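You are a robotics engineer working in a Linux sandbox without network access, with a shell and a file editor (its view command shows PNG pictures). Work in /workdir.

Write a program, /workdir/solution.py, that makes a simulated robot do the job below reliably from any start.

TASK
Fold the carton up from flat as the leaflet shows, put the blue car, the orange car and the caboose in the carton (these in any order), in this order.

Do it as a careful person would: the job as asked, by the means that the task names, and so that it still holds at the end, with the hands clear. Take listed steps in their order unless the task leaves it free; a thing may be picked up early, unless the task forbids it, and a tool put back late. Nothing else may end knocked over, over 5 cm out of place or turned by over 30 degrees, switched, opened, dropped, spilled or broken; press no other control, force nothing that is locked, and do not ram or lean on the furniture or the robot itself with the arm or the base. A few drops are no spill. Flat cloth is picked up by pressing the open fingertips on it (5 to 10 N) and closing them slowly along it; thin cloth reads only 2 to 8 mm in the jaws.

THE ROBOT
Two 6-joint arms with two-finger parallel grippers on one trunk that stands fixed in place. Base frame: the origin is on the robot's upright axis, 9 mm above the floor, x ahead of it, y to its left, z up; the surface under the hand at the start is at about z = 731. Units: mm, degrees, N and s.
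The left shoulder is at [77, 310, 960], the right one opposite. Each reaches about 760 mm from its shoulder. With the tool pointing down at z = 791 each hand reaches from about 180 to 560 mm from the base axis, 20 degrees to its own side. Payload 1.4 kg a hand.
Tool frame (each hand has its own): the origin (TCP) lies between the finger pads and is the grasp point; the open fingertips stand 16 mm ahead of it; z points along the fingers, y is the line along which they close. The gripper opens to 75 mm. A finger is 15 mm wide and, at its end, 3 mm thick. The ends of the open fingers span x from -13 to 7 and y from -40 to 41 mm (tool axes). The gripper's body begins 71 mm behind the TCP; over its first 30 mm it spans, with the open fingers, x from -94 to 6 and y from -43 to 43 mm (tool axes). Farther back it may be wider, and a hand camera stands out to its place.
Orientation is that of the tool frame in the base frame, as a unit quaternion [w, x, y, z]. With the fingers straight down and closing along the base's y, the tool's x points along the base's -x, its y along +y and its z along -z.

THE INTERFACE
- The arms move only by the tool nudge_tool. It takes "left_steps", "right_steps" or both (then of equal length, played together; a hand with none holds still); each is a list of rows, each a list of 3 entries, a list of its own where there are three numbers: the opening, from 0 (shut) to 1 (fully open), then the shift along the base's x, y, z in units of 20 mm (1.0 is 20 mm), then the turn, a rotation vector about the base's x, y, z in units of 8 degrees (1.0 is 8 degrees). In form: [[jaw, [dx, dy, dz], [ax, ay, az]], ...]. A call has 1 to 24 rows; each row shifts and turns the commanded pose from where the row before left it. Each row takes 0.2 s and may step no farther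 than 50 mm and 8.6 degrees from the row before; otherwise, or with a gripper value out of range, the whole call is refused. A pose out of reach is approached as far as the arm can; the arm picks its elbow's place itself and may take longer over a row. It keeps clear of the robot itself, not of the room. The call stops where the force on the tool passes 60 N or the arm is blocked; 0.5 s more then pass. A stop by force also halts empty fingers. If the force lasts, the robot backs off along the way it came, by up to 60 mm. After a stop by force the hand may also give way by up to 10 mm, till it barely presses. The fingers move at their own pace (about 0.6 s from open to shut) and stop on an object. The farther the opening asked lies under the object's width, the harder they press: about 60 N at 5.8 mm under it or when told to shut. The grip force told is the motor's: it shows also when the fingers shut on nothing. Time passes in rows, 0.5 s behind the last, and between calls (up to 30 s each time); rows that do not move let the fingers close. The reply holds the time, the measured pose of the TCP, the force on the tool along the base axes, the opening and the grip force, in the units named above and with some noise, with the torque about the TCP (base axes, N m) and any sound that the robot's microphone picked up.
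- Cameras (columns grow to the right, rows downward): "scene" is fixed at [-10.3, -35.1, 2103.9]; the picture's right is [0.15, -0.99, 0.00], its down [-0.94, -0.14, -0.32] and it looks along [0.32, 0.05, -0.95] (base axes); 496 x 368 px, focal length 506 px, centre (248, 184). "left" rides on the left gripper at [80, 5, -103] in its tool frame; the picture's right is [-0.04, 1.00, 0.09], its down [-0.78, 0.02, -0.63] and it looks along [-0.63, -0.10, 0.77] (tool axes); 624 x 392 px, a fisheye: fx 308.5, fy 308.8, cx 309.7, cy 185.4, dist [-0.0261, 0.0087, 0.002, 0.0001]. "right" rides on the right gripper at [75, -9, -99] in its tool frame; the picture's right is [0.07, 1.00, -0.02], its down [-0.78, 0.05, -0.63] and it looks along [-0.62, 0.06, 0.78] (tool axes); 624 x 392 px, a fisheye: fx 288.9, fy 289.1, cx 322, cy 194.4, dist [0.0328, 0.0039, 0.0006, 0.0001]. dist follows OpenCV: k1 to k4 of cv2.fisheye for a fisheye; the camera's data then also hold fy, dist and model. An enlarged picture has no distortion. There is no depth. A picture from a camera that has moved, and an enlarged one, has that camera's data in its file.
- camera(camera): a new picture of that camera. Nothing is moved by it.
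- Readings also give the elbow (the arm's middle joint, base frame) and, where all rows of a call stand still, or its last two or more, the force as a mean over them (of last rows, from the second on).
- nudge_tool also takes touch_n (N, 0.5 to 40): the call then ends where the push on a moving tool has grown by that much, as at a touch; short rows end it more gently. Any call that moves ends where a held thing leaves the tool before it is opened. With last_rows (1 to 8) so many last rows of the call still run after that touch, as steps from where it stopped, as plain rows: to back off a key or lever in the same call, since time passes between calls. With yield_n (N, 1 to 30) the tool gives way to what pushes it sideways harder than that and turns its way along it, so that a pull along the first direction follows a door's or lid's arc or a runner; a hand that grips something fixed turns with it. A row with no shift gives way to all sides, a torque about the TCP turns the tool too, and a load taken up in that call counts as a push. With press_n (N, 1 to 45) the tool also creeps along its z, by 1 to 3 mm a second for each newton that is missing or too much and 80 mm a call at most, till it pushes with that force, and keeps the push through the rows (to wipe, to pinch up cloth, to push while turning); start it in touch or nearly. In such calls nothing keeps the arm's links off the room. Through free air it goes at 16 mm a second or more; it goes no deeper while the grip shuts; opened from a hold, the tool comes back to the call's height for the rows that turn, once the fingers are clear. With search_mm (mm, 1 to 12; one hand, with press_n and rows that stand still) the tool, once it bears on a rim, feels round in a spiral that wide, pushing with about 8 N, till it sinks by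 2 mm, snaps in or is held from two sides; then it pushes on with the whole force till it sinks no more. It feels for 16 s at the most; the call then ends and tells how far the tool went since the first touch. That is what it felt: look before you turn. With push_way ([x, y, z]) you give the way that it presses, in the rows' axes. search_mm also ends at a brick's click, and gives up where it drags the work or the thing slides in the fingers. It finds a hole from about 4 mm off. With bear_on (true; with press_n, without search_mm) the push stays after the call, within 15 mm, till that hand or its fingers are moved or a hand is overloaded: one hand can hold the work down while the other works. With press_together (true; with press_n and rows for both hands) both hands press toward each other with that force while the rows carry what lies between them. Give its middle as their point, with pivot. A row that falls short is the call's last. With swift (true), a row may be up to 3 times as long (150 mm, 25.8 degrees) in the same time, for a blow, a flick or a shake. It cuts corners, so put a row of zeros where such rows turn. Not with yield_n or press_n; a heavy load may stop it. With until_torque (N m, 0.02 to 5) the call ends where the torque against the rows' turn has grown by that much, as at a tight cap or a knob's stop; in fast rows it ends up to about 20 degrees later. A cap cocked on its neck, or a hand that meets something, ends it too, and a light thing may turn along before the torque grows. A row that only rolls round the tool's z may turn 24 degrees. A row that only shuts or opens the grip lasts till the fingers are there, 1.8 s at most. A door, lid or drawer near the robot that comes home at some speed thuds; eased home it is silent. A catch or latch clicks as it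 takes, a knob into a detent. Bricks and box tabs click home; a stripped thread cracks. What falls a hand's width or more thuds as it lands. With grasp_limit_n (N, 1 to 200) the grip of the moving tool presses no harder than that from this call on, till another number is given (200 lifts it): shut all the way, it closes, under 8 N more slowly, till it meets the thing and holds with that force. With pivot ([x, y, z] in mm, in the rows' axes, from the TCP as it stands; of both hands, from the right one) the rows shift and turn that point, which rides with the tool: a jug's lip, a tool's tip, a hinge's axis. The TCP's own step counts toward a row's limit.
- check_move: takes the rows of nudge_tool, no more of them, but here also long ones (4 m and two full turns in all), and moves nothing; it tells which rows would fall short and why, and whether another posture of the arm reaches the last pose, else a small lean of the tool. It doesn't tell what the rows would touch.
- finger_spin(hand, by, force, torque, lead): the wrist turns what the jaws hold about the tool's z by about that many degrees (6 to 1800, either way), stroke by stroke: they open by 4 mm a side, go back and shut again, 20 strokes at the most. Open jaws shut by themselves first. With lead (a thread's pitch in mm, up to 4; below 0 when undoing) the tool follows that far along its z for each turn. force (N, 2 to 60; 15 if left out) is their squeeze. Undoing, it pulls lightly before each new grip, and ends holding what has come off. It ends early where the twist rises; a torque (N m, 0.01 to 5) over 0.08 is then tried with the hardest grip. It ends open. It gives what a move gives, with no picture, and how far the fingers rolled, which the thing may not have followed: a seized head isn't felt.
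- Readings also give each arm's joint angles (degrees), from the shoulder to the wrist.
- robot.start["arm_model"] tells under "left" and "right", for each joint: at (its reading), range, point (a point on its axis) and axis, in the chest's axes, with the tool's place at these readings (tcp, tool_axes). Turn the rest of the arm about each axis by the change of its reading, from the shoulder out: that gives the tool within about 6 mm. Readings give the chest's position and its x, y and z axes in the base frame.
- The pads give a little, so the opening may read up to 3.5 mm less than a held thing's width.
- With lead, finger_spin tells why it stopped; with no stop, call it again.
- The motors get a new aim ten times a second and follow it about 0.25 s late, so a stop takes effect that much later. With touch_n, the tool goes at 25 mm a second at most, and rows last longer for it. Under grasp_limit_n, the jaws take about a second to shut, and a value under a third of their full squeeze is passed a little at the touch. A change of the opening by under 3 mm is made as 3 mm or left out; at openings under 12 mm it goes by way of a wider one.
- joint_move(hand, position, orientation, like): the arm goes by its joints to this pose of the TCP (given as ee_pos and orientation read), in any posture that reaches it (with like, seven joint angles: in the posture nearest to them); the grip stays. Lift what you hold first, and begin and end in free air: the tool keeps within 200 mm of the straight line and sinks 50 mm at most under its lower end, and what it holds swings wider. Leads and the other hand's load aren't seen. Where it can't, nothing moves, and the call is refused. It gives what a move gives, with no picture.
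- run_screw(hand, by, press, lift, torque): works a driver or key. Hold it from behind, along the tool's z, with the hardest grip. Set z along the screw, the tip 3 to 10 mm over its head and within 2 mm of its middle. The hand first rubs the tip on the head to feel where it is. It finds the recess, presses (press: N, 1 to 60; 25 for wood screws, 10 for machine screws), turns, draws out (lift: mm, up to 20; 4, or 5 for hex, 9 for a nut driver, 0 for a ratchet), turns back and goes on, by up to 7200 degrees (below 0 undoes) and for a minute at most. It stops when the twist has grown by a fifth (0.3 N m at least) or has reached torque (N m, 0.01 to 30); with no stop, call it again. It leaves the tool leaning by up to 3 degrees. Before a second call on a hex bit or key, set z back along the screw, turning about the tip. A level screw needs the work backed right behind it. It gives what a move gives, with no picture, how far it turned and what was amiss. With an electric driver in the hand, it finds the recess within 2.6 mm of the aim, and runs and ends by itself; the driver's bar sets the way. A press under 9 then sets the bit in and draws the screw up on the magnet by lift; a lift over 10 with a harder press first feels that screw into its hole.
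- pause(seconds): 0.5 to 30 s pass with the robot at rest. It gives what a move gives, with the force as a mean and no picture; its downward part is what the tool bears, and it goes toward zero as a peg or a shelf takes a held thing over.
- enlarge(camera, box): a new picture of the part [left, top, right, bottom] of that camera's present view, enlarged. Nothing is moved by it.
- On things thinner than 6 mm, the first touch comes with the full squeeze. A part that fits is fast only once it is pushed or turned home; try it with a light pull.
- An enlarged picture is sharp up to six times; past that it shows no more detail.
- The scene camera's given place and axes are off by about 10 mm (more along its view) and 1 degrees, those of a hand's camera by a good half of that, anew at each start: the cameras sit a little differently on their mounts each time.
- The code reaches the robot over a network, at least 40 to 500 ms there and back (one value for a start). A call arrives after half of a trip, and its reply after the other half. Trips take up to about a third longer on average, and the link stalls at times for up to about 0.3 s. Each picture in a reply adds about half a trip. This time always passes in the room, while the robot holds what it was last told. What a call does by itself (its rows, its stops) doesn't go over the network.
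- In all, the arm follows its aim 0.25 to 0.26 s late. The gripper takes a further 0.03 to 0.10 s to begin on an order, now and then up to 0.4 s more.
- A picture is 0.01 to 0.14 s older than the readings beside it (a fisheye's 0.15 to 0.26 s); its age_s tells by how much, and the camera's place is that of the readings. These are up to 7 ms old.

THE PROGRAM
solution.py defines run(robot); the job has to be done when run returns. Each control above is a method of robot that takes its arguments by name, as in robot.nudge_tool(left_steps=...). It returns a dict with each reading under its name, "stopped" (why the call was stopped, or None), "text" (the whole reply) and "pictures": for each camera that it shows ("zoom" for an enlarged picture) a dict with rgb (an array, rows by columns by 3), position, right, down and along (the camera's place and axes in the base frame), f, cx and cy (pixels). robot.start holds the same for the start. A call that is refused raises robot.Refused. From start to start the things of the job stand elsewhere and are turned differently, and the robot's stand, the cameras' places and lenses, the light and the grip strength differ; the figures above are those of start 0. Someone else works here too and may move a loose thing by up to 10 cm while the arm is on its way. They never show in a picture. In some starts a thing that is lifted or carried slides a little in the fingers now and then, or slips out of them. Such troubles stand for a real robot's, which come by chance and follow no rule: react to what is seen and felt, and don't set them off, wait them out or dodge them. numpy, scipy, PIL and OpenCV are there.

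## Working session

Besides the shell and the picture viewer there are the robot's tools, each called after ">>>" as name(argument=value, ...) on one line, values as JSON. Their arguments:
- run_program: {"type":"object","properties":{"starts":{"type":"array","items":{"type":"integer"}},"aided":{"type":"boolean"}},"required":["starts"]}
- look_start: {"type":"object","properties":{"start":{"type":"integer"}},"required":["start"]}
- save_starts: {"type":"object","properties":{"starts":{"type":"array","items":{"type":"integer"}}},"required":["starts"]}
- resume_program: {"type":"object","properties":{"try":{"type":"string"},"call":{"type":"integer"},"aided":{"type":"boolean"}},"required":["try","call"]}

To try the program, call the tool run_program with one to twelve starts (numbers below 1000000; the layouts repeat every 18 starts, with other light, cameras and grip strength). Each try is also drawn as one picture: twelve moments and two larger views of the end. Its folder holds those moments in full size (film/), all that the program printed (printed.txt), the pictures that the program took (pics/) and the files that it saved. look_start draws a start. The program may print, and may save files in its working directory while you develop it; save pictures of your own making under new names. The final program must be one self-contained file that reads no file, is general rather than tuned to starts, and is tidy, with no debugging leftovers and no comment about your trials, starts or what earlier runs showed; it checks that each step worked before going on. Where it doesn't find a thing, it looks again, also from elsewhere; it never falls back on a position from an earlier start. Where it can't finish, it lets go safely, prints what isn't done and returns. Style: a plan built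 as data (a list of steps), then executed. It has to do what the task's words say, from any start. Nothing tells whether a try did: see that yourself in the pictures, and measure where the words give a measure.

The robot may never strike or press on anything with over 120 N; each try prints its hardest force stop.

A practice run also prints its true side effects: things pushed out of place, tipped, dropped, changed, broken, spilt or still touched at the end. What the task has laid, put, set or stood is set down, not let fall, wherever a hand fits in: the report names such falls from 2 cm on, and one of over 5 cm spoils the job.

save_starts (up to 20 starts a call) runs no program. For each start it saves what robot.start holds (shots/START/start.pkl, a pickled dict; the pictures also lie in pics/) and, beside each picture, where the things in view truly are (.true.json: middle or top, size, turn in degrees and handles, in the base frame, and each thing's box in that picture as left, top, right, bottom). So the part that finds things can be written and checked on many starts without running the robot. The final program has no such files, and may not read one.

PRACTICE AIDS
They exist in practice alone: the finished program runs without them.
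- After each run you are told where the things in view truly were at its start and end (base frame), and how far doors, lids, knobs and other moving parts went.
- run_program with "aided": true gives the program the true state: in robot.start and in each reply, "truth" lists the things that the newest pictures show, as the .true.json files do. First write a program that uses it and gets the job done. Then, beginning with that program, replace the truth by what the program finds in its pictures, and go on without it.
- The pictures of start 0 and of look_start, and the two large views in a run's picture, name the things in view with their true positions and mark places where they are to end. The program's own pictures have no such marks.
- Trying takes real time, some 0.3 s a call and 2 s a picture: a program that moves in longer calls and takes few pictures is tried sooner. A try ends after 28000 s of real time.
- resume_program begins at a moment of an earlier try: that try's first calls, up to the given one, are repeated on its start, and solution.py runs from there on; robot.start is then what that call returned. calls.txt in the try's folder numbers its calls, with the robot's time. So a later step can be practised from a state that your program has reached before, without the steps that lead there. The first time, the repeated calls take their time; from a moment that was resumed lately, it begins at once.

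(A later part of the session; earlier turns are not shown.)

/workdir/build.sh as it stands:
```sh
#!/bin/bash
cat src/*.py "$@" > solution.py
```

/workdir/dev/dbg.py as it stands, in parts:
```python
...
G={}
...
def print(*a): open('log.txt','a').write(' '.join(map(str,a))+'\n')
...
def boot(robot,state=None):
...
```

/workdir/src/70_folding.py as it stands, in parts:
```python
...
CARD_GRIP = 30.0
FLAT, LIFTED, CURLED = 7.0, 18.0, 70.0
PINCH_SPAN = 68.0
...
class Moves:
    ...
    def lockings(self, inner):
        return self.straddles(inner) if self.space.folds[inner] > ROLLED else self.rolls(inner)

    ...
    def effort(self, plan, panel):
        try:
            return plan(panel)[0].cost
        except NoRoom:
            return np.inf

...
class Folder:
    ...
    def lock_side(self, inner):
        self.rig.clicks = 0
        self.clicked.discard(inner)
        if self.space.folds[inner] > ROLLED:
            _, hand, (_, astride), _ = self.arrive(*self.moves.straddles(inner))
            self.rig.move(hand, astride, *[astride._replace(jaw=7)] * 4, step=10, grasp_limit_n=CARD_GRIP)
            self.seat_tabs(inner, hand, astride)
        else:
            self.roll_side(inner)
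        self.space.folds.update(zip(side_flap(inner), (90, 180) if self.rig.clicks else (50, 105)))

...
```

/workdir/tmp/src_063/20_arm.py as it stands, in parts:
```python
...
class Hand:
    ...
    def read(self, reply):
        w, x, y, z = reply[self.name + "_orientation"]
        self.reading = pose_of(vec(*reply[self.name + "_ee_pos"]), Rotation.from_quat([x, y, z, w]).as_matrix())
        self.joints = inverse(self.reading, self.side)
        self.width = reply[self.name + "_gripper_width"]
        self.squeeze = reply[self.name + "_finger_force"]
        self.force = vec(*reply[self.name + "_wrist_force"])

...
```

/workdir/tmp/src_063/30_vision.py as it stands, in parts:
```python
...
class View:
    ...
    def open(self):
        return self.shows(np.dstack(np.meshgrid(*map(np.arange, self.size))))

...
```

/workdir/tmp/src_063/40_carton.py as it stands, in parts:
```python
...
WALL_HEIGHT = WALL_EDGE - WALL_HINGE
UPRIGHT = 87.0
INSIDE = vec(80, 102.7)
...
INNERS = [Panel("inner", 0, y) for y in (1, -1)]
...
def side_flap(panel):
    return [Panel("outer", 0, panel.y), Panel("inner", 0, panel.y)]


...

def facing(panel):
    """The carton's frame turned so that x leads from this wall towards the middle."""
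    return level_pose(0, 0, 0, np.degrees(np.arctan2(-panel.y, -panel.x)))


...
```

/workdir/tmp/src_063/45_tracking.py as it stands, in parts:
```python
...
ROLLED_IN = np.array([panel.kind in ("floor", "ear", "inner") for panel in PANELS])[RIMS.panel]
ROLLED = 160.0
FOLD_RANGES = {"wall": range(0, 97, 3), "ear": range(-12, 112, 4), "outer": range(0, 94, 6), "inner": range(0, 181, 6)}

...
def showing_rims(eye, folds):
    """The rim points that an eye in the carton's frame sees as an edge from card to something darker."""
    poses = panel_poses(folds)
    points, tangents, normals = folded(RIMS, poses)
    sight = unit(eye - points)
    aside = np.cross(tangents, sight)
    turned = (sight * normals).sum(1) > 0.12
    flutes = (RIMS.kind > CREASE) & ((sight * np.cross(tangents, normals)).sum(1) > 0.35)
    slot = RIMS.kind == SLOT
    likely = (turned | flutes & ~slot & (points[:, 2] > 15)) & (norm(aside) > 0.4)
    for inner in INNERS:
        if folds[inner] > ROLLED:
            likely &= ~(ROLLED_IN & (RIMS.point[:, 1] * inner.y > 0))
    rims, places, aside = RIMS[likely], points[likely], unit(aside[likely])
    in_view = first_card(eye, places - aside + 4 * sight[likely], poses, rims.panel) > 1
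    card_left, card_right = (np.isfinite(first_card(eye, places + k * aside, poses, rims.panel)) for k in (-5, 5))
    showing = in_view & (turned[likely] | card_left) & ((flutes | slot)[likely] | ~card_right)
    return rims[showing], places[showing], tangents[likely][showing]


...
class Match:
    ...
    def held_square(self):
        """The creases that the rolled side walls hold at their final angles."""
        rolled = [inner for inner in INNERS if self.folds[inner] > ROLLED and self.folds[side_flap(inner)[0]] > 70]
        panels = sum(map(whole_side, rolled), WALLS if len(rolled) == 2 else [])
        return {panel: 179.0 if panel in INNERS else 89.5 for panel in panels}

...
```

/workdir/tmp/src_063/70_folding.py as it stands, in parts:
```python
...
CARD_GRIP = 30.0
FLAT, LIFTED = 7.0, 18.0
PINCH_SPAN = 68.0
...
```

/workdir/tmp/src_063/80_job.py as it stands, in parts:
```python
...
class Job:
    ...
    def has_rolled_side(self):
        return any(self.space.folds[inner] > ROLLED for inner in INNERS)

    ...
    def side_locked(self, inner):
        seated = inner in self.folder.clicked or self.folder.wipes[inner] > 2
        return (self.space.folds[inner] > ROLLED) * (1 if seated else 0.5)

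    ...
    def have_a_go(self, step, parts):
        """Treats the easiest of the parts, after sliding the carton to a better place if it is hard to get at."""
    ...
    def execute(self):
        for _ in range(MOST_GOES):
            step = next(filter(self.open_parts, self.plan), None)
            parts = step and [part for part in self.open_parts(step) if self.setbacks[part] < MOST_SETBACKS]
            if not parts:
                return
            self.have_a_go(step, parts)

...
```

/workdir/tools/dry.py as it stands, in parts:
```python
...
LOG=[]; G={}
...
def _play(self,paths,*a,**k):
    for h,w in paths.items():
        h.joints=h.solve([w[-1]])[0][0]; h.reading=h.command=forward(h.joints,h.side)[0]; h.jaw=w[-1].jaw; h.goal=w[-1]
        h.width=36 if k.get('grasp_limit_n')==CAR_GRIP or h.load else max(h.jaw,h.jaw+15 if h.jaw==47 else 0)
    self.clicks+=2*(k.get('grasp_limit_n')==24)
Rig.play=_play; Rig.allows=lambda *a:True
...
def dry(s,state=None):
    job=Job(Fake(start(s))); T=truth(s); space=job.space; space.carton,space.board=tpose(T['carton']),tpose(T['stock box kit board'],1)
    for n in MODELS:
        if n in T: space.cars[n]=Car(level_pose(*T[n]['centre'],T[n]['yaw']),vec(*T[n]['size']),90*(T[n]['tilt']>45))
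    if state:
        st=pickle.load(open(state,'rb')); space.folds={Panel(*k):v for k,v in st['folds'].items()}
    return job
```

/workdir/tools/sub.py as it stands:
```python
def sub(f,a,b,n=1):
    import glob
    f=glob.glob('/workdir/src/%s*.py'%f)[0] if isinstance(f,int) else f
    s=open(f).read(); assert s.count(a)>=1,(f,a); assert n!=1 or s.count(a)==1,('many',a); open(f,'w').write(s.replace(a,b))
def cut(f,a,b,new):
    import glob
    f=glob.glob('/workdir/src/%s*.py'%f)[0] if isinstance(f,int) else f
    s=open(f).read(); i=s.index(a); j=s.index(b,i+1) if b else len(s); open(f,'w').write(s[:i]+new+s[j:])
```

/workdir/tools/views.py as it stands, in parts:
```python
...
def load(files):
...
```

```bash
cd /workdir && python3 - <<'E'
exec(open('tools/sub.py').read())
sub(45,"ROLLED = 160.0\n","")
sub(45,"        if folds[inner] > ROLLED:\n","        if is_rolled(inner, folds):\n")
sub(45,"if self.folds[inner] > ROLLED and self.folds[side_flap(inner)[0]] > 70]","if is_rolled(inner, self.folds)]")
sub(40,"UPRIGHT = 87.0","UPRIGHT, CURLED, ROLLED = 87.0, 70.0, 160.0")
sub(70,"FLAT, LIFTED, CURLED = 7.0, 18.0, 70.0","FLAT, LIFTED = 7.0, 18.0")
sub(40,"def facing(",'''def is_rolled(inner, folds):
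    return folds[inner] > ROLLED and folds[side_flap(inner)[0]] > 70


def facing(''')
sub(70,"if self.space.folds[inner] > ROLLED else","if is_rolled(inner, self.space.folds) else")
sub(70,"        if self.space.folds[inner] > ROLLED:","        if is_rolled(inner, self.space.folds):")
sub(80,"any(self.space.folds[inner] > ROLLED for inner in INNERS)","any(self.space.folds[inner] > CURLED for inner in INNERS)")
sub(80,"(self.space.folds[inner] > ROLLED) * (1","is_rolled(inner, self.space.folds) * (1")
E
cat > dev/t5.py <<'E'
def run(robot):
    job=boot(robot,globals().get("STATE")); G['most']=1; G['splits']={'inner':4}
    job.plan=job.plan[:4]
    try:
        job.have_a_go(job.plan[3],[INNERS[1]]); G['splits']={}
        job.execute()
    except Trouble as e: print("CAN'T",e)
    print('END',G['spy'].n,G['spy'].t)
E
python3 tools/mkstate.py runs/063_start13/state_464.pkl; ./build.sh dev/dbg.py dev/state.py dev/t5.py; cat > tmp/j.py <<'E'
exec(open('tools/dry.py').read())
st=pickle.load(open('runs/063_start13/state_464.pkl','rb'))
job=dry(13,'runs/063_start13/state_464.pkl'); sp=job.space; m=job.folder.moves; sp.carton=st['carton']
for inner in INNERS: print(m.effort(m.rolls,inner))
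job.execute(); print(LOG)
E
OMP_NUM_THREADS=1 python3 tmp/j.py; cat tools/env.py tmp/h.py tools/views.py
```

```text
0.0
15.0
import glob,pickle,sys,json,time
sys.path.insert(0,'tools')
for _f in sorted(glob.glob('src/*.py')): exec(compile(open(_f).read(),_f,'exec'))
np.set_printoptions(suppress=True,precision=1,linewidth=170)
from truths import truth
def tpose(t,top=0): return level_pose(*t['centre'][:2],t['foot_top_z'][top],t['yaw']+90)
class Fake:
    def __init__(s,st): s.start=st
    def camera(s,camera): return s.start
def start(s): return pickle.load(open(f'shots/{s}/start.pkl','rb'))
exec(open('tools/views.py').read())
def DBG3(cs,s,d,*a): L.append('%.2f/%d'%(s/d,d))
def err(c,tp,t): return 'NONE' if c is None else '[%s y%d r%d L%+d]'%(I(within(tp,c.pose[:3,3])),(yaw_of(c.pose)-yaw_of(tp)+90)%180-90,c.roll,c.size[0]-t['size'][0])
run=sys.argv[1]
for g in sys.argv[2:]:
    rig,space,views,true,tf,d=load(['runs/%s/view_%03d.pkl'%(run,int(n)) for n in g.split(',')]); t0=time.time(); T=d['T']; out=[]
    space.cars={n:Car(d['shift']@level_pose(*T[n]['centre'],T[n]['yaw']),vec(*T[n]['size']),90*(T[n]['tilt']>45)) for n in MODELS if n in T}; space.carton=true
    if d['tag']=='look' and len({v.hand for v in views})>1:
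        m=Match([past_cars(v,space.cars.values()) for v in views],true,tf); m.measure(False); out.append('sh%.2f %s'%(m.share(),I([m.folds[k]-tf[k] for k in tf])))
        for v,p in zip(views,m.pictures): v.pose=true@np.linalg.inv(m.carton)@p.view.pose
    for n,c in space.cars.items():
        cs=CarSearch(n,views,space); L=[]; f=cs.follow(c); k=cs.find()
        if L or k: out.append('%s%s F%s%s %s'%(n[:2],'*'*(n in space.packed()),L,err(f,c.pose,T[n]),err(k,c.pose,T[n])))
    print(g,' | '.join(out),'%.0fs'%(time.time()-t0),flush=True)
# rebuilds rig/space/views from saved view_N.pkl
exec(open('tools/env.py').read())
def tfolds(T):
    g=lambda n:T.get('carton '+n,{}).get('now',0); S={1:'left ',-1:'right '}; F={-1:'front ',1:'back '}
    f={p:g(F[p.x]+'wall') for p in WALLS}; f.update({p:g(S[p.y]+F[p.x]+'ear') for p in EARS}); f.update({p:g(S[p.y]+'outer wall') for p in OUTERS})
    f.update({p:g(S[p.y]+'wall top')+g(S[p.y]+'inner wall') for p in INNERS}); return f
_st=start(0)
def load(files):
    ds=[pickle.load(open(f,'rb')) for f in files]; d=ds[-1]
    class R:
        start=_st
        def camera(s,camera): return {'pictures':{camera:s.pic}}
        def enlarge(s,**k): return {'pictures':{'zoom':s.pic}}
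    r=R(); rig=Rig(r); rig.scene_correction=d.get('scene',np.eye(4)); views=[]
    for e in ds:
        if e['cam']=='scene' and len(ds)==3: continue
        for h,(err,reading,w,j) in zip(rig.hands,e['hands']):
            h.errors,h.reading,h.width,h.jaw=err.copy(),reading,w,j; h.joints=inverse(reading,h.side)
        for h,c,l in zip(rig.hands,e.get('casts',()),e.get('loads',())): h.cast=c; h.load=l and Car(*l)
        r.pic=e['pic']; views.append(rig.scene_view() if e['cam']=='scene' else rig.hand_view(rig.left if e['cam']=='left' else rig.right))
    space=Space(d['carton'],d['board']); space.folds={Panel(*k):v for k,v in d['folds'].items()}
    true=d['shift']@tpose(d['T']['carton']); true[2,3]=space.carton[2,3]
    space.cars={k:Car(*v) for k,v in d.get('cars',{}).items()}
    if 'casts' not in d:
        for v in views: v.take_white(carry(true,vec(*product(range(-70,71,10),range(-90,91,10),[CARD]))))
    return rig,space,views,true,tfolds(d['T']),d
def groups(run):
    fs=sorted(glob.glob(run+'/view_*.pkl')); out=[]; cur=[]
    for f in fs:
        d=pickle.load(open(f,'rb'))
        if d.get('tag')=='look':
            cur.append(f)
            if d['cam']==('scene' if run.split('/')[1]<'061' else 'right'): out.append(cur); cur=[]
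        elif d['cam']!='scene' and d['pic'].get('model')=='fisheye': out.append([f])
    return out
def mont(ims,cols,path='tmp/m.png',h=392,w=624):
    o=[]
    for im in ims:
        im=np.clip(im,0,255).astype(np.uint8)
        if im.ndim==2: im=np.dstack([im]*3)
        k=min(h/im.shape[0],w/im.shape[1]); im=cv2.resize(im,None,fx=k,fy=k,interpolation=cv2.INTER_AREA) if k!=1 else im
        c=np.zeros((h,w,3),np.uint8); c[:im.shape[0],:im.shape[1]]=im[:h,:w]; o.append(c)
    o+=[o[0]*0]*(-len(o)%cols)
    cv2.imwrite(path,np.vstack([np.hstack(o[i:i+cols]) for i in range(0,len(o),cols)])[...,::-1])
def draw(m):
    out=[]
    for p in m.pictures:
        im=np.ascontiguousarray(p.view.rgb*(1-.4*p.view.hidden[...,None])).astype(np.uint8); poses=m.folds
        rims,pts,n=p.expected(m.carton,poses); f=p.nearness(carry(m.carton,pts),n,2)
        for u,q in zip(p.view.project(carry(m.carton,pts)),f):
            if np.isfinite(q): cv2.circle(im,tuple(np.round(u*16).astype(int).tolist()),20,(0,80,255) if q>.5 else (255,0,0),-1,cv2.LINE_AA,4)
        out.append(im)
    return out
def I(v): return ' '.join('%d'%round(x) for x in v)Traceback (most recent call last):
  File "/workdir/tmp/j.py", line 5, in <module>
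    job.execute(); print(LOG)
    ~~~~~~~~~~~^^
  File "src/80_job.py", line 82, in execute
    self.have_a_go(step, parts)
    ~~~~~~~~~~~~~~^^^^^^^^^^^^^
  File "src/80_job.py", line 59, in have_a_go
    efforts = {part: moves.effort(step.prospects, part) for part in parts}
                     ~~~~~~~~~~~~^^^^^^^^^^^^^^^^^^^^^^
  File "src/70_folding.py", line 287, in effort
    return plan(panel)[0].cost
           ~~~~^^^^^^^
  File "src/70_folding.py", line 226, in lockings
    return self.straddles(inner) if is_rolled(inner, self.space.folds) else self.rolls(inner)
                                                                            ~~~~~~~~~~^^^^^^^
  File "src/70_folding.py", line 211, in rolls
    holds = [partial(self.clamps, walls=WALLS, moving=moving)] * (upright < 20)
            ~~~~~~~~~~~~~~~~~~~~~~~~~~~~~~~~~~~~~~~~~~~~~~~~~~~^~~~~~~~~~~~~~~~
TypeError: can't multiply sequence by non-int of type 'numpy.bool'
```

```bash
cd /workdir && python3 - <<'E'
exec(open('tools/sub.py').read())
sub(70,"moving=moving)] * (upright < 20)","moving=moving)] if upright < 20 else []")
sub('tools/dry.py',"self.clicks+=2*(k.get('grasp_limit_n')==24)","self.clicks+=2*(k.get('step')==4)")
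E
./build.sh dev/dbg.py dev/state.py dev/t5.py; OMP_NUM_THREADS=1 python3 tmp/j.py
grep -E "found|located|follow" runs/063_start13/log.txt | head -8 | cut -c1-150;  grep -n -E "found|located|follow|==|LOOK" runs/063_start0/log.txt | sed -n '/== [a-z]* car\|== cab/,$p' | cut -c1-210; ls runs/063_start13/view_* | head -40 | xargs -n1 basename | sed 's/view_//;s/.pkl//' | tr '\n' ' '
```

```text
0.0
15.0
['i0+ 0', 'i0- 5', 'bl 14', 'ca 2', 'or 12']
112 found bl[1 -6 -1 y0 r0 L+0] ca[-1 1 -2 y0 r0 L-3]
393 follow ca[4 7 -6 y1 r0 L-3] 0.33 of 145 -5 -5 -4
419 follow bl[-1 0 -1 y0 r0 L+0] 0.32 of 123 0 5 0
128:== blue car 2 sb0
129:433 located bl[-3 0 -1 y0 r0 L+0]
130:439 follow bl[3 3 -1 y0 r0 L+0] 0.74 of 224 -6 -3 0
137:460 t886 r1131 c191 LOOK 89 89 90 90 90 90 90 90 179 179 err 0 1 0 0 0 0 0 0 0 0 | -1 1 1 bl(47 -1 27 t0)[-1 1 -1 y0 r0 L+0]
138:== orange car 0 sb0
139:468 located or[-1 -3 -2 y-2 r0 L+0]
140:474 follow or[1 -2 -2 y0 r0 L+0] 0.69 of 249 2 1 0
147:494 follow or[2 0 -1 y0 r0 L+0] -0.13 of 305 1 1 0
148:568 found ca[-4 -1 -6 y0 r0 L-3] bl[-3 0 -1 y0 r0 L+0]
149:568 t1020 r1232 c213 LOOK 89 89 90 90 90 90 90 90 179 179 err 0 0 0 0 0 0 0 0 0 0 | 0 -2 1 bl(47 -1 27 t0)[-4 0 -1 y-1 r0 L+0] or(-49 -7 28 t0)[4 -1 -1 y0 r0 L+0]
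150:== caboose 0 sb0
151:576 located ca[-2 -1 -6 y0 r0 L-2]
152:580 follow ca[-2 0 -6 y0 r0 L-2] 0.56 of 239 0 -1 0
160:602 follow or[5 2 -1 y1 r0 L+0] -0.05 of 278 2 1 0
161:675 found bl[-1 -3 -1 y0 r0 L+0] ca[0 0 -2 y0 r0 L-2]
162:675 follow ca[1 4 -2 y0 r0 L-2] 0.10 of 248 -1 -4 0
163:675 t1162 r1357 c243 LOOK 89 89 90 90 90 90 90 90 179 179 err 0 0 0 0 0 0 0 0 0 0 | -2 0 1 bl(47 -1 27 t0)[-1 -1 -1 y0 r0 L+0] ca(-4 2 31 t0)[1 1 -2 y0 r0 L-2] or(-49 -7 28 t0)[4 -1 -1 y0 r0 L+0]
052 056 060 064 068 072 076 080 084 088 092 096 100 104 108 112 116 127 129 133 145 147 151 160 169 171 177 186 188 194 206 208 214 226 228 232 239 249 251 255 
```

>>> resume_program(try="063_start13", call=464, aided=true)

```text
start 13: the program ran to its end; ended at 1135 s after 116 calls; force stops 0; side effects: none; picture: runs/068_start13/film.png
truly, at the start (base frame, mm): carton middle [459.0, 112.0, 752.0], turned -98.0 degrees; blue car middle [526.0, -154.0, 775.0], turned 5.0 degrees; carton inside top [463.0, 112.0, 754.0], turned -98.0 degrees; orange car middle [497.0, -239.0, 776.0], turned 0.0 degrees; caboose middle [529.0, 404.0, 778.0], turned -22.0 degrees; carton left front ear middle [369.0, 271.0, 752.0], turned to 0.0 degrees (shut 90.0, open 0.0); carton front wall middle [348.0, 128.0, 752.0], turned to 0.0 degrees (shut 90.0, open 0.0); carton right front ear middle [330.0, -16.0, 752.0], turned to 0.0 degrees (shut 90.0, open 0.0); carton right inner wall middle [431.0, -94.0, 752.0], turned to 0.0 degrees (shut 90.0, open 0.0); carton right wall top middle [435.0, -61.0, 752.0], turned to 0.0 degrees (shut 90.0, open 0.0); carton left outer wall middle [479.0, 253.0, 752.0], turned to 0.0 degrees (shut 90.0, open 0.0); carton right outer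 wall middle [440.0, -28.0, 752.0], turned to 0.0 degrees (shut 90.0, open 0.0); stock box kit board middle [460.0, 118.0, 746.0], turned -81.0 degrees; carton left wall top middle [483.0, 286.0, 752.0], turned to 0.0 degrees (shut 90.0, open 0.0); carton left inner wall middle [488.0, 319.0, 752.0], turned to 0.0 degrees (shut 90.0, open 0.0); carton right back ear middle [549.0, -46.0, 752.0], turned to 0.0 degrees (shut 90.0, open 0.0)
truly, at the end (base frame, mm): carton middle [401.0, 172.0, 752.0], turned -93.0 degrees; blue car middle [527.0, -154.0, 775.0], turned 5.0 degrees; carton inside top [405.0, 171.0, 754.0], turned -93.0 degrees; orange car middle [498.0, -239.0, 776.0], turned 0.0 degrees; caboose middle [529.0, 404.0, 778.0], turned -22.0 degrees; carton left wall top middle [408.0, 279.0, 814.0], turned to 74.8 degrees (shut 90.0, open 0.0); carton right inner wall middle [392.0, 22.0, 808.0], turned to 83.1 degrees (shut 90.0, open 0.0); carton left front ear middle [360.0, 282.0, 785.0], turned to 89.7 degrees (shut 90.0, open 0.0); carton left inner wall middle [407.0, 275.0, 785.0], turned to 104.3 degrees (shut 90.0, open 0.0); carton left outer wall middle [408.0, 282.0, 783.0], turned to 89.7 degrees (shut 90.0, open 0.0); carton right back ear middle [439.0, 58.0, 782.0], turned to 84.7 degrees (shut 90.0, open 0.0); carton right wall top middle [391.0, 4.0, 783.0], turned to 21.2 degrees (shut 90.0, open 0.0); carton right outer wall middle [393.0, 34.0, 766.0], turned to 27.1 degrees (shut 90.0, open 0.0); carton right front ear middle [346.0, 59.0, 785.0], turned to 78.0 degrees (shut 90.0, open 0.0); carton front wall middle [317.0, 177.0, 783.0], turned to 84.6 degrees (shut 90.0, open 0.0); carton back wall middle [483.0, 167.0, 783.0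], turned to 89.5 degrees (shut 90.0, open 0.0)
truly, parts that move: carton left front ear turns from 90 (shut) to 0 (open) degrees: 0 at the start, 0 to 90.7 on the way, 89.7 at the end; carton front wall turns from 90 (shut) to 0 (open) degrees: 0 at the start, 0 to 91.7 on the way, 84.6 at the end; carton right front ear turns from 90 (shut) to 0 (open) degrees: 0 at the start, 0 to 118.9 on the way, 78 at the end; carton right inner wall turns from 90 (shut) to 0 (open) degrees: 0 at the start, 0 to 144 on the way, 83.1 at the end; carton right wall top turns from 90 (shut) to 0 (open) degrees: 0 at the start, -4.8 to 82 on the way, 21.2 at the end; carton left outer wall turns from 90 (shut) to 0 (open) degrees: 0 at the start, 0 to 90.4 on the way, 89.7 at the end; carton right outer wall turns from 90 (shut) to 0 (open) degrees: 0 at the start, 0 to 91.2 on the way, 27.1 at the end; carton left wall top turns from 90 (shut) to 0 (open) degrees: 0 at the start, 0 to 81.2 on the way, 74.8 at the end
```

```bash
cd /workdir && cut -c1-150 runs/068_start13/log.txt
```

```text
== inner 0 -1 15 sb0
470 hover l sh0.92 [-0.1  2.2  0. ] [ 0.1  0.1 -0. ]
473 hold l [-5.5  2.9 -7.7] w0 g42 F [ 2 -1 32] H2 bw=78 fw=80 lbe=81 lfe=80 low=23 lwt=35 rbe=85 rfe=81 riw=60 row=54 rwt=48 c=(400, 163, 752, -93)
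477 hover r sh0.91 [-0.2 -0.4  1.9] [-0.2 -0.3 -0.3]
479 hoist l [ 9.8 50.9 -4.6] w0 g41 F [ 1 -1 31] H-2 rbe=84 rfe=80 row=53
480 under r [-2.   9.2  8.4] w75 g0 F [-6 -6  1] H32 bw=79 rbe=103 rfe=99 row=68
480 down l [ 9.8 50.9 -4.6] w0 g41 F [ 1 -1 32] H1 
481 w4 r [-3.   0.9  2. ] w75 g0 F [ 4  4 -2] H32 bw=76 fw=78 rbe=90 rfe=84 row=55 rwt=47
482 w7 r [-3.8 -1.4  1.8] w75 g0 F [1 1 0] H32 bw=75 fw=77 rbe=91 rfe=85 riw=59 row=57 rwt=46
488 hover l sh0.83 [ 1.6 -8.1 -1.6] [ 0.9  0.6 -0.3]
491 hold l [ 2.5  3.3 -1.6] w7 g1 F [ 2 -1 16] H1 fw=84 low=24 rbe=93 row=60 c=(401, 169, 752, -92)
496 hover l sh0.84 [-2.1 -8.9 -0.6] [-0.  -0.6 -0. ]
500 hold l [-8.  -0.  -4.6] w14 g26 F [ 1  0 22] H-0 bw=88 fw=78 low=23 rbe=87 rfe=82 riw=58 row=58 c=(401, 171, 752, -92)
501 w4 r [-0.8  9.4 14.3] w49 g5 F [-5 -5 16] H23 bw=89 fw=82 low=17 rbe=90 rfe=117 riw=60 row=89 rwt=39
502 w8 r [-2.4 11.8 17.5] w41 g21 F [ -9 -10  26] H21 fw=91 low=7 rbe=115 rfe=119 riw=70 row=91 rwt=41
503 w12 r [-3.1  8.6 28.3] w39 g19 F [-14 -15  41] H21 bw=90 fw=92 low=0 rbe=113 rfe=116 riw=80 rwt=35
504 w16 r [-2.   7.3 27.7] w34 g23 F [-12   2  39] H20 bw=91 rbe=107 rfe=108 riw=111 rwt=11
505 w20 r [-1.5  6.8 26.6] w29 g28 F [-15  -1  36] H20 rbe=104 rfe=106 riw=119 rwt=6
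506 w24 r [-1.1  9.4 25. ] w27 g38 F [-12   2  35] H22 rfe=105 riw=121 rwt=4
507 w28 r [-1.1 11.4 25.1] w26 g40 F [-11   2  35] H22 rbe=103 rfe=104 riw=124 rwt=2
508 w29 r [-1.1 11.3 25.2] w25 g43 F [-13   0  35] H21 riw=126 rwt=0
509 grip r [  0.6 -91.6  50.6] w24 g43 F [-7 -4  3] H21 rbe=102 rfe=103 riw=130 rwt=-3
510 seat r [ -6.9 -99.1  36.1] w22 g41 F [-3  0 45] H21 rbe=101 rfe=101 riw=133 rwt=-5
512 grip r [  0.6 -93.2  50.2] w21 g39 F [-5 -2  5] H21 rbe=99 rfe=100 riw=136
513 seat r [  -6.9 -100.6   35.8] w19 g42 F [-3 -2 45] H20 bw=92 rbe=98 rfe=98 riw=139 rwt=-4
515 grip r [  0.4 -94.5  50.2] w18 g42 F [-3 -1  7] H21 rbe=97 rfe=97 riw=140 rwt=-2
516 seat r [  -6.4 -102.5   35.5] w16 g46 F [-8 -7 44] H21 rbe=96 rfe=96 riw=142 rwt=-1
518 grip r [  0.7 -96.4  49.6] w13 g44 F [1 5 7] H22 rbe=94 rfe=93 riw=144 rwt=3
519 seat r [  -6.5 -104.9   34.9] w11 g57 F [-1  1 46] H21 rbe=90 rfe=90 riw=137 rwt=21
521 off r [  -1.4 -101.7   76.4] w22 g0 F [ 1  1 -3] H21 bw=91 lbe=82 low=8 rbe=88 rfe=81 riw=85 row=56 rwt=22
529 t1025 r202 c18 LOOK 76 76 80 81 79 84 53 9 35 105 err 0 -2 0 0 9 0 -1 1 0 -1 | 0 0 0
== inner 0 1 0 sb0
533 hover r sh0.91 [ 0.9  0.7 -0.5] [-0.4 -0.4 -0. ]
536 hold r [ 1.6 -3.7 -3.2] w6 g7 F [ 1  4 19] H2 bw=72 fw=85 row=32 c=(402, 172, 752, -92)
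540 hover l sh0.90 [ 0.6 -1.1 -1.1] [-0.   0.1 -0.2]
543 hoist r [-81.9 -75.7  42.3] w2 g28 F [ 1  2 -4] H-2 fw=76 low=10 rfe=78 row=27 c=(397, 175, 772, -91)
544 under l [0.8 1.3 0.2] w14 g0 F [ 6  3 -2] H-1 liw=4 low=33 lwt=53 c=(395, 172, 772, -91)
545 down r [-86.5 -79.9   0.7] w5 g3 F [-4 -5 18] H-3 fw=86 liw=3 low=34 lwt=49 c=(398, 170, 752, -92)
  ! 546 stopped in row 8 (right hand): the held thing left the tool; the commanded pose is now the measured one
547 w9 l [ 0.9 -4.8  2. ] w62 g0 F [ 0 -1  5] H23 lbe=97 lfe=89 liw=5 low=84 lwt=57 c=(399, 169, 752, -93)
552 hover r sh0.66 [-0.1  4.7 -1.4] [-0.1 -0.2  0.1]
556 hold r [ -6.2 -11.2  -7.6] w8 g9 F [ 2  2 19] H4 bw=89 fw=79 lbe=89 lfe=88 liw=6 lwt=58 c=(399, 170, 752, -92)
558 w29 l [-1.5 -5.5  0.5] w14 g43 F [ 1 -1 -1] H17 fw=85 lbe=90 lfe=90 liw=102 low=90 lwt=71 row=26 c=(399, 170, 753, -92)
559 grip l [  2.9 104.4  38.5] w13 g30 F [  3   0 -10] H19 liw=104 c=(402, 171, 764, -93)
560 seat l [  5.6 106.4  20.7] w12 g31 F [-3  0  3] H16 bw=90 lfe=91 liw=106 lwt=70 c=(403, 172, 755, -94)
562 grip l [  1.  106.1  39.3] w10 g23 F [  4  -5 -12] H19 lfe=90 liw=110 rbe=85 c=(401, 170, 763, -93)
563 seat l [  3.8 108.4  22. ] w9 g21 F [0 1 8] H16 liw=105 lwt=75 c=(403, 172, 753, -94)
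  ! 565 stopped in row 8 (left hand): the held thing left the tool; the commanded pose is now the measured one
566 grip l [ -0.6 108.5  43.1] w9 g45 F [-5  0 -7] H22 c=(402, 171, 753, -93)
567 seat l [ -3.4 109.   34.7] w9 g44 F [-4 -1 33] H23 row=27 c=(402, 171, 752, -93)
569 grip l [  0.9 108.4  44.5] w9 g38 F [ 7 -1  0] H22 liw=106
570 seat l [ -2.4 108.7  36. ] w9 g38 F [ 7 -1 37] H22 c=(402, 172, 752, -93)
572 off l [  2.6 108.4  75.4] w22 g0 F [ 1  0 -3] H22 liw=104
580 match 2 sh0.84
580 t1135 r415 c54 LOOK 85 90 90 90 78 85 27 90 179 104 err 0 1 -9 -7 0 0 1 -7 -51 0 | 1 -1 -1
== inner 0 1 0 sb1
CAN'T dev stop
END 580 1135.2
```

```bash
cd /workdir; cat > solution.py <<'E'
def run(robot):
    def go(rows,**k):
        r=robot.nudge_tool(left_steps=[[j/75,[0,0,z/20],[0,0,0]] for j,z in rows],**k)
        T={t['name']:t for t in r['truth']}
        return '%.1f/g%.0f/%.0f+%.0f%s'%(r['left_gripper_width'],r['left_finger_force'],T['carton left wall top']['now'],T['carton left inner wall']['now'],'!' if r['stopped'] else '')
    print(go([(17,0)]*2+[(17,7)]*3+[(17,0)]))
    for jaw,lim in ((0,11),(0,13),(0,15),(0,17),(8,50),(8,14),(0,13),(7,50),(8.7,50),(0,11),(0,13),(0,15),(8,50)):
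        print(jaw,lim,go([(17,0)]*3+[(jaw,0)]*3,grasp_limit_n=lim),go([(jaw,0)]*4))
    print('lower',go([(0,0)]*3,grasp_limit_n=40),go([(0,0)]*3,grasp_limit_n=12),go([(0,0)]*3,grasp_limit_n=7))
E
```

```text
(no output)
```

>>> resume_program(try="068_start13", call=558, aided=true)

```text
start 13: the program ran to its end; ended at 1151 s after 30 calls; force stops 0; side effects: stock box is still touched; stock box back is still touched; stock box left side is still touched; stock box left inner is still touched; picture: runs/069_start13/film.png
truly, at the start (base frame, mm): carton middle [459.0, 112.0, 752.0], turned -98.0 degrees; blue car middle [526.0, -154.0, 775.0], turned 5.0 degrees; carton inside top [463.0, 112.0, 754.0], turned -98.0 degrees; orange car middle [497.0, -239.0, 776.0], turned 0.0 degrees; caboose middle [529.0, 404.0, 778.0], turned -22.0 degrees; carton left front ear middle [369.0, 271.0, 752.0], turned to 0.0 degrees (shut 90.0, open 0.0); carton front wall middle [348.0, 128.0, 752.0], turned to 0.0 degrees (shut 90.0, open 0.0); carton right front ear middle [330.0, -16.0, 752.0], turned to 0.0 degrees (shut 90.0, open 0.0); carton right inner wall middle [431.0, -94.0, 752.0], turned to 0.0 degrees (shut 90.0, open 0.0); carton right wall top middle [435.0, -61.0, 752.0], turned to 0.0 degrees (shut 90.0, open 0.0); carton left outer wall middle [479.0, 253.0, 752.0], turned to 0.0 degrees (shut 90.0, open 0.0); carton right outer wall middle [440.0, -28.0, 752.0], turned to 0.0 degrees (shut 90.0, open 0.0); stock box kit board middle [460.0, 118.0, 746.0], turned -81.0 degrees; carton left wall top middle [483.0, 286.0, 752.0], turned to 0.0 degrees (shut 90.0, open 0.0); carton left inner wall middle [488.0, 319.0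, 752.0], turned to 0.0 degrees (shut 90.0, open 0.0); carton right back ear middle [549.0, -46.0, 752.0], turned to 0.0 degrees (shut 90.0, open 0.0)
truly, at the end (base frame, mm): carton middle [400.0, 170.0, 753.0], turned -92.0 degrees; blue car middle [527.0, -154.0, 775.0], turned 5.0 degrees; carton inside top [404.0, 170.0, 754.0], turned -92.0 degrees; orange car middle [498.0, -239.0, 776.0], turned 0.0 degrees; caboose middle [529.0, 404.0, 778.0], turned -22.0 degrees; carton left wall top middle [404.0, 277.0, 815.0], turned to 69.3 degrees (shut 90.0, open 0.0); carton left inner wall middle [404.0, 272.0, 786.0], turned to 106.3 degrees (shut 90.0, open 0.0); carton left outer wall middle [404.0, 281.0, 783.0], turned to 90.0 degrees (shut 90.0, open 0.0); stock box kit board middle [460.0, 118.0, 746.0], turned -81.0 degrees; carton left back ear middle [449.0, 276.0, 782.0], turned to 89.7 degrees (shut 90.0, open 0.0); carton left front ear middle [357.0, 279.0, 785.0], turned to 90.3 degrees (shut 90.0, open 0.0); carton right back ear middle [440.0, 57.0, 782.0], turned to 84.3 degrees (shut 90.0, open 0.0); carton back wall middle [481.0, 166.0, 783.0], turned to 89.4 degrees (shut 90.0, open 0.0); carton right outer wall middle [394.0, 32.0, 766.0], turned to 26.3 degrees (shut 90.0, open 0.0); carton right inner wall middle [393.0, 20.0, 808.0], turned to 83.1 degrees (shut 90.0, open 0.0); carton right wall top middle [393.0, 2.0, 782.0], turned to 21.2 degrees (shut 90.0, open 0.0)
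truly, parts that move: carton left front ear turns from 90 (shut) to 0 (open) degrees: 0 at the start, 0 to 91 on the way, 90.3 at the end; carton front wall turns from 90 (shut) to 0 (open) degrees: 0 at the start, 0 to 91.7 on the way, 84.8 at the end; carton right front ear turns from 90 (shut) to 0 (open) degrees: 0 at the start, 0 to 118.9 on the way, 78.2 at the end; carton right inner wall turns from 90 (shut) to 0 (open) degrees: 0 at the start, 0 to 144 on the way, 83.1 at the end; carton right wall top turns from 90 (shut) to 0 (open) degrees: 0 at the start, -4.8 to 48.1 on the way, 21.2 at the end; carton left outer wall turns from 90 (shut) to 0 (open) degrees: 0 at the start, 0 to 90.4 on the way, 90 at the end; carton right outer wall turns from 90 (shut) to 0 (open) degrees: 0 at the start, 0 to 91.2 on the way, 26.3 at the end; carton left wall top turns from 90 (shut) to 0 (open) degrees: 0 at the start, 0 to 81.2 on the way, 69.3 at the end
16.8/g0/75+96
0 11 13.2/g10/73+98 13.2/g10/73+98
0 13 13.0/g14/73+99 12.9/g14/73+99
0 15 13.7/g11/75+96 13.6/g11/75+96
0 17 13.4/g13/74+97 13.3/g13/74+97
8 50 13.0/g35/72+99 12.7/g34/72+99
8 14 12.5/g14/72+101 12.5/g12/72+101
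0 13 13.6/g9/75+97 13.4/g8/74+97
7 50 12.0/g32/71+102 12.0/g30/70+103
8.7 50 11.3/g20/70+105 10.1/g14/69+108
0 11 12.2/g12/72+102 12.2/g12/72+102
0 13 11.3/g12/70+105 11.3/g12/70+105
0 15 11.9/g14/71+103 11.8/g13/71+103
8 50 11.8/g24/71+103 11.8/g23/70+103
lower 11.2/g33/70+105 10.9/g11/69+106 10.9/g11/69+106
```

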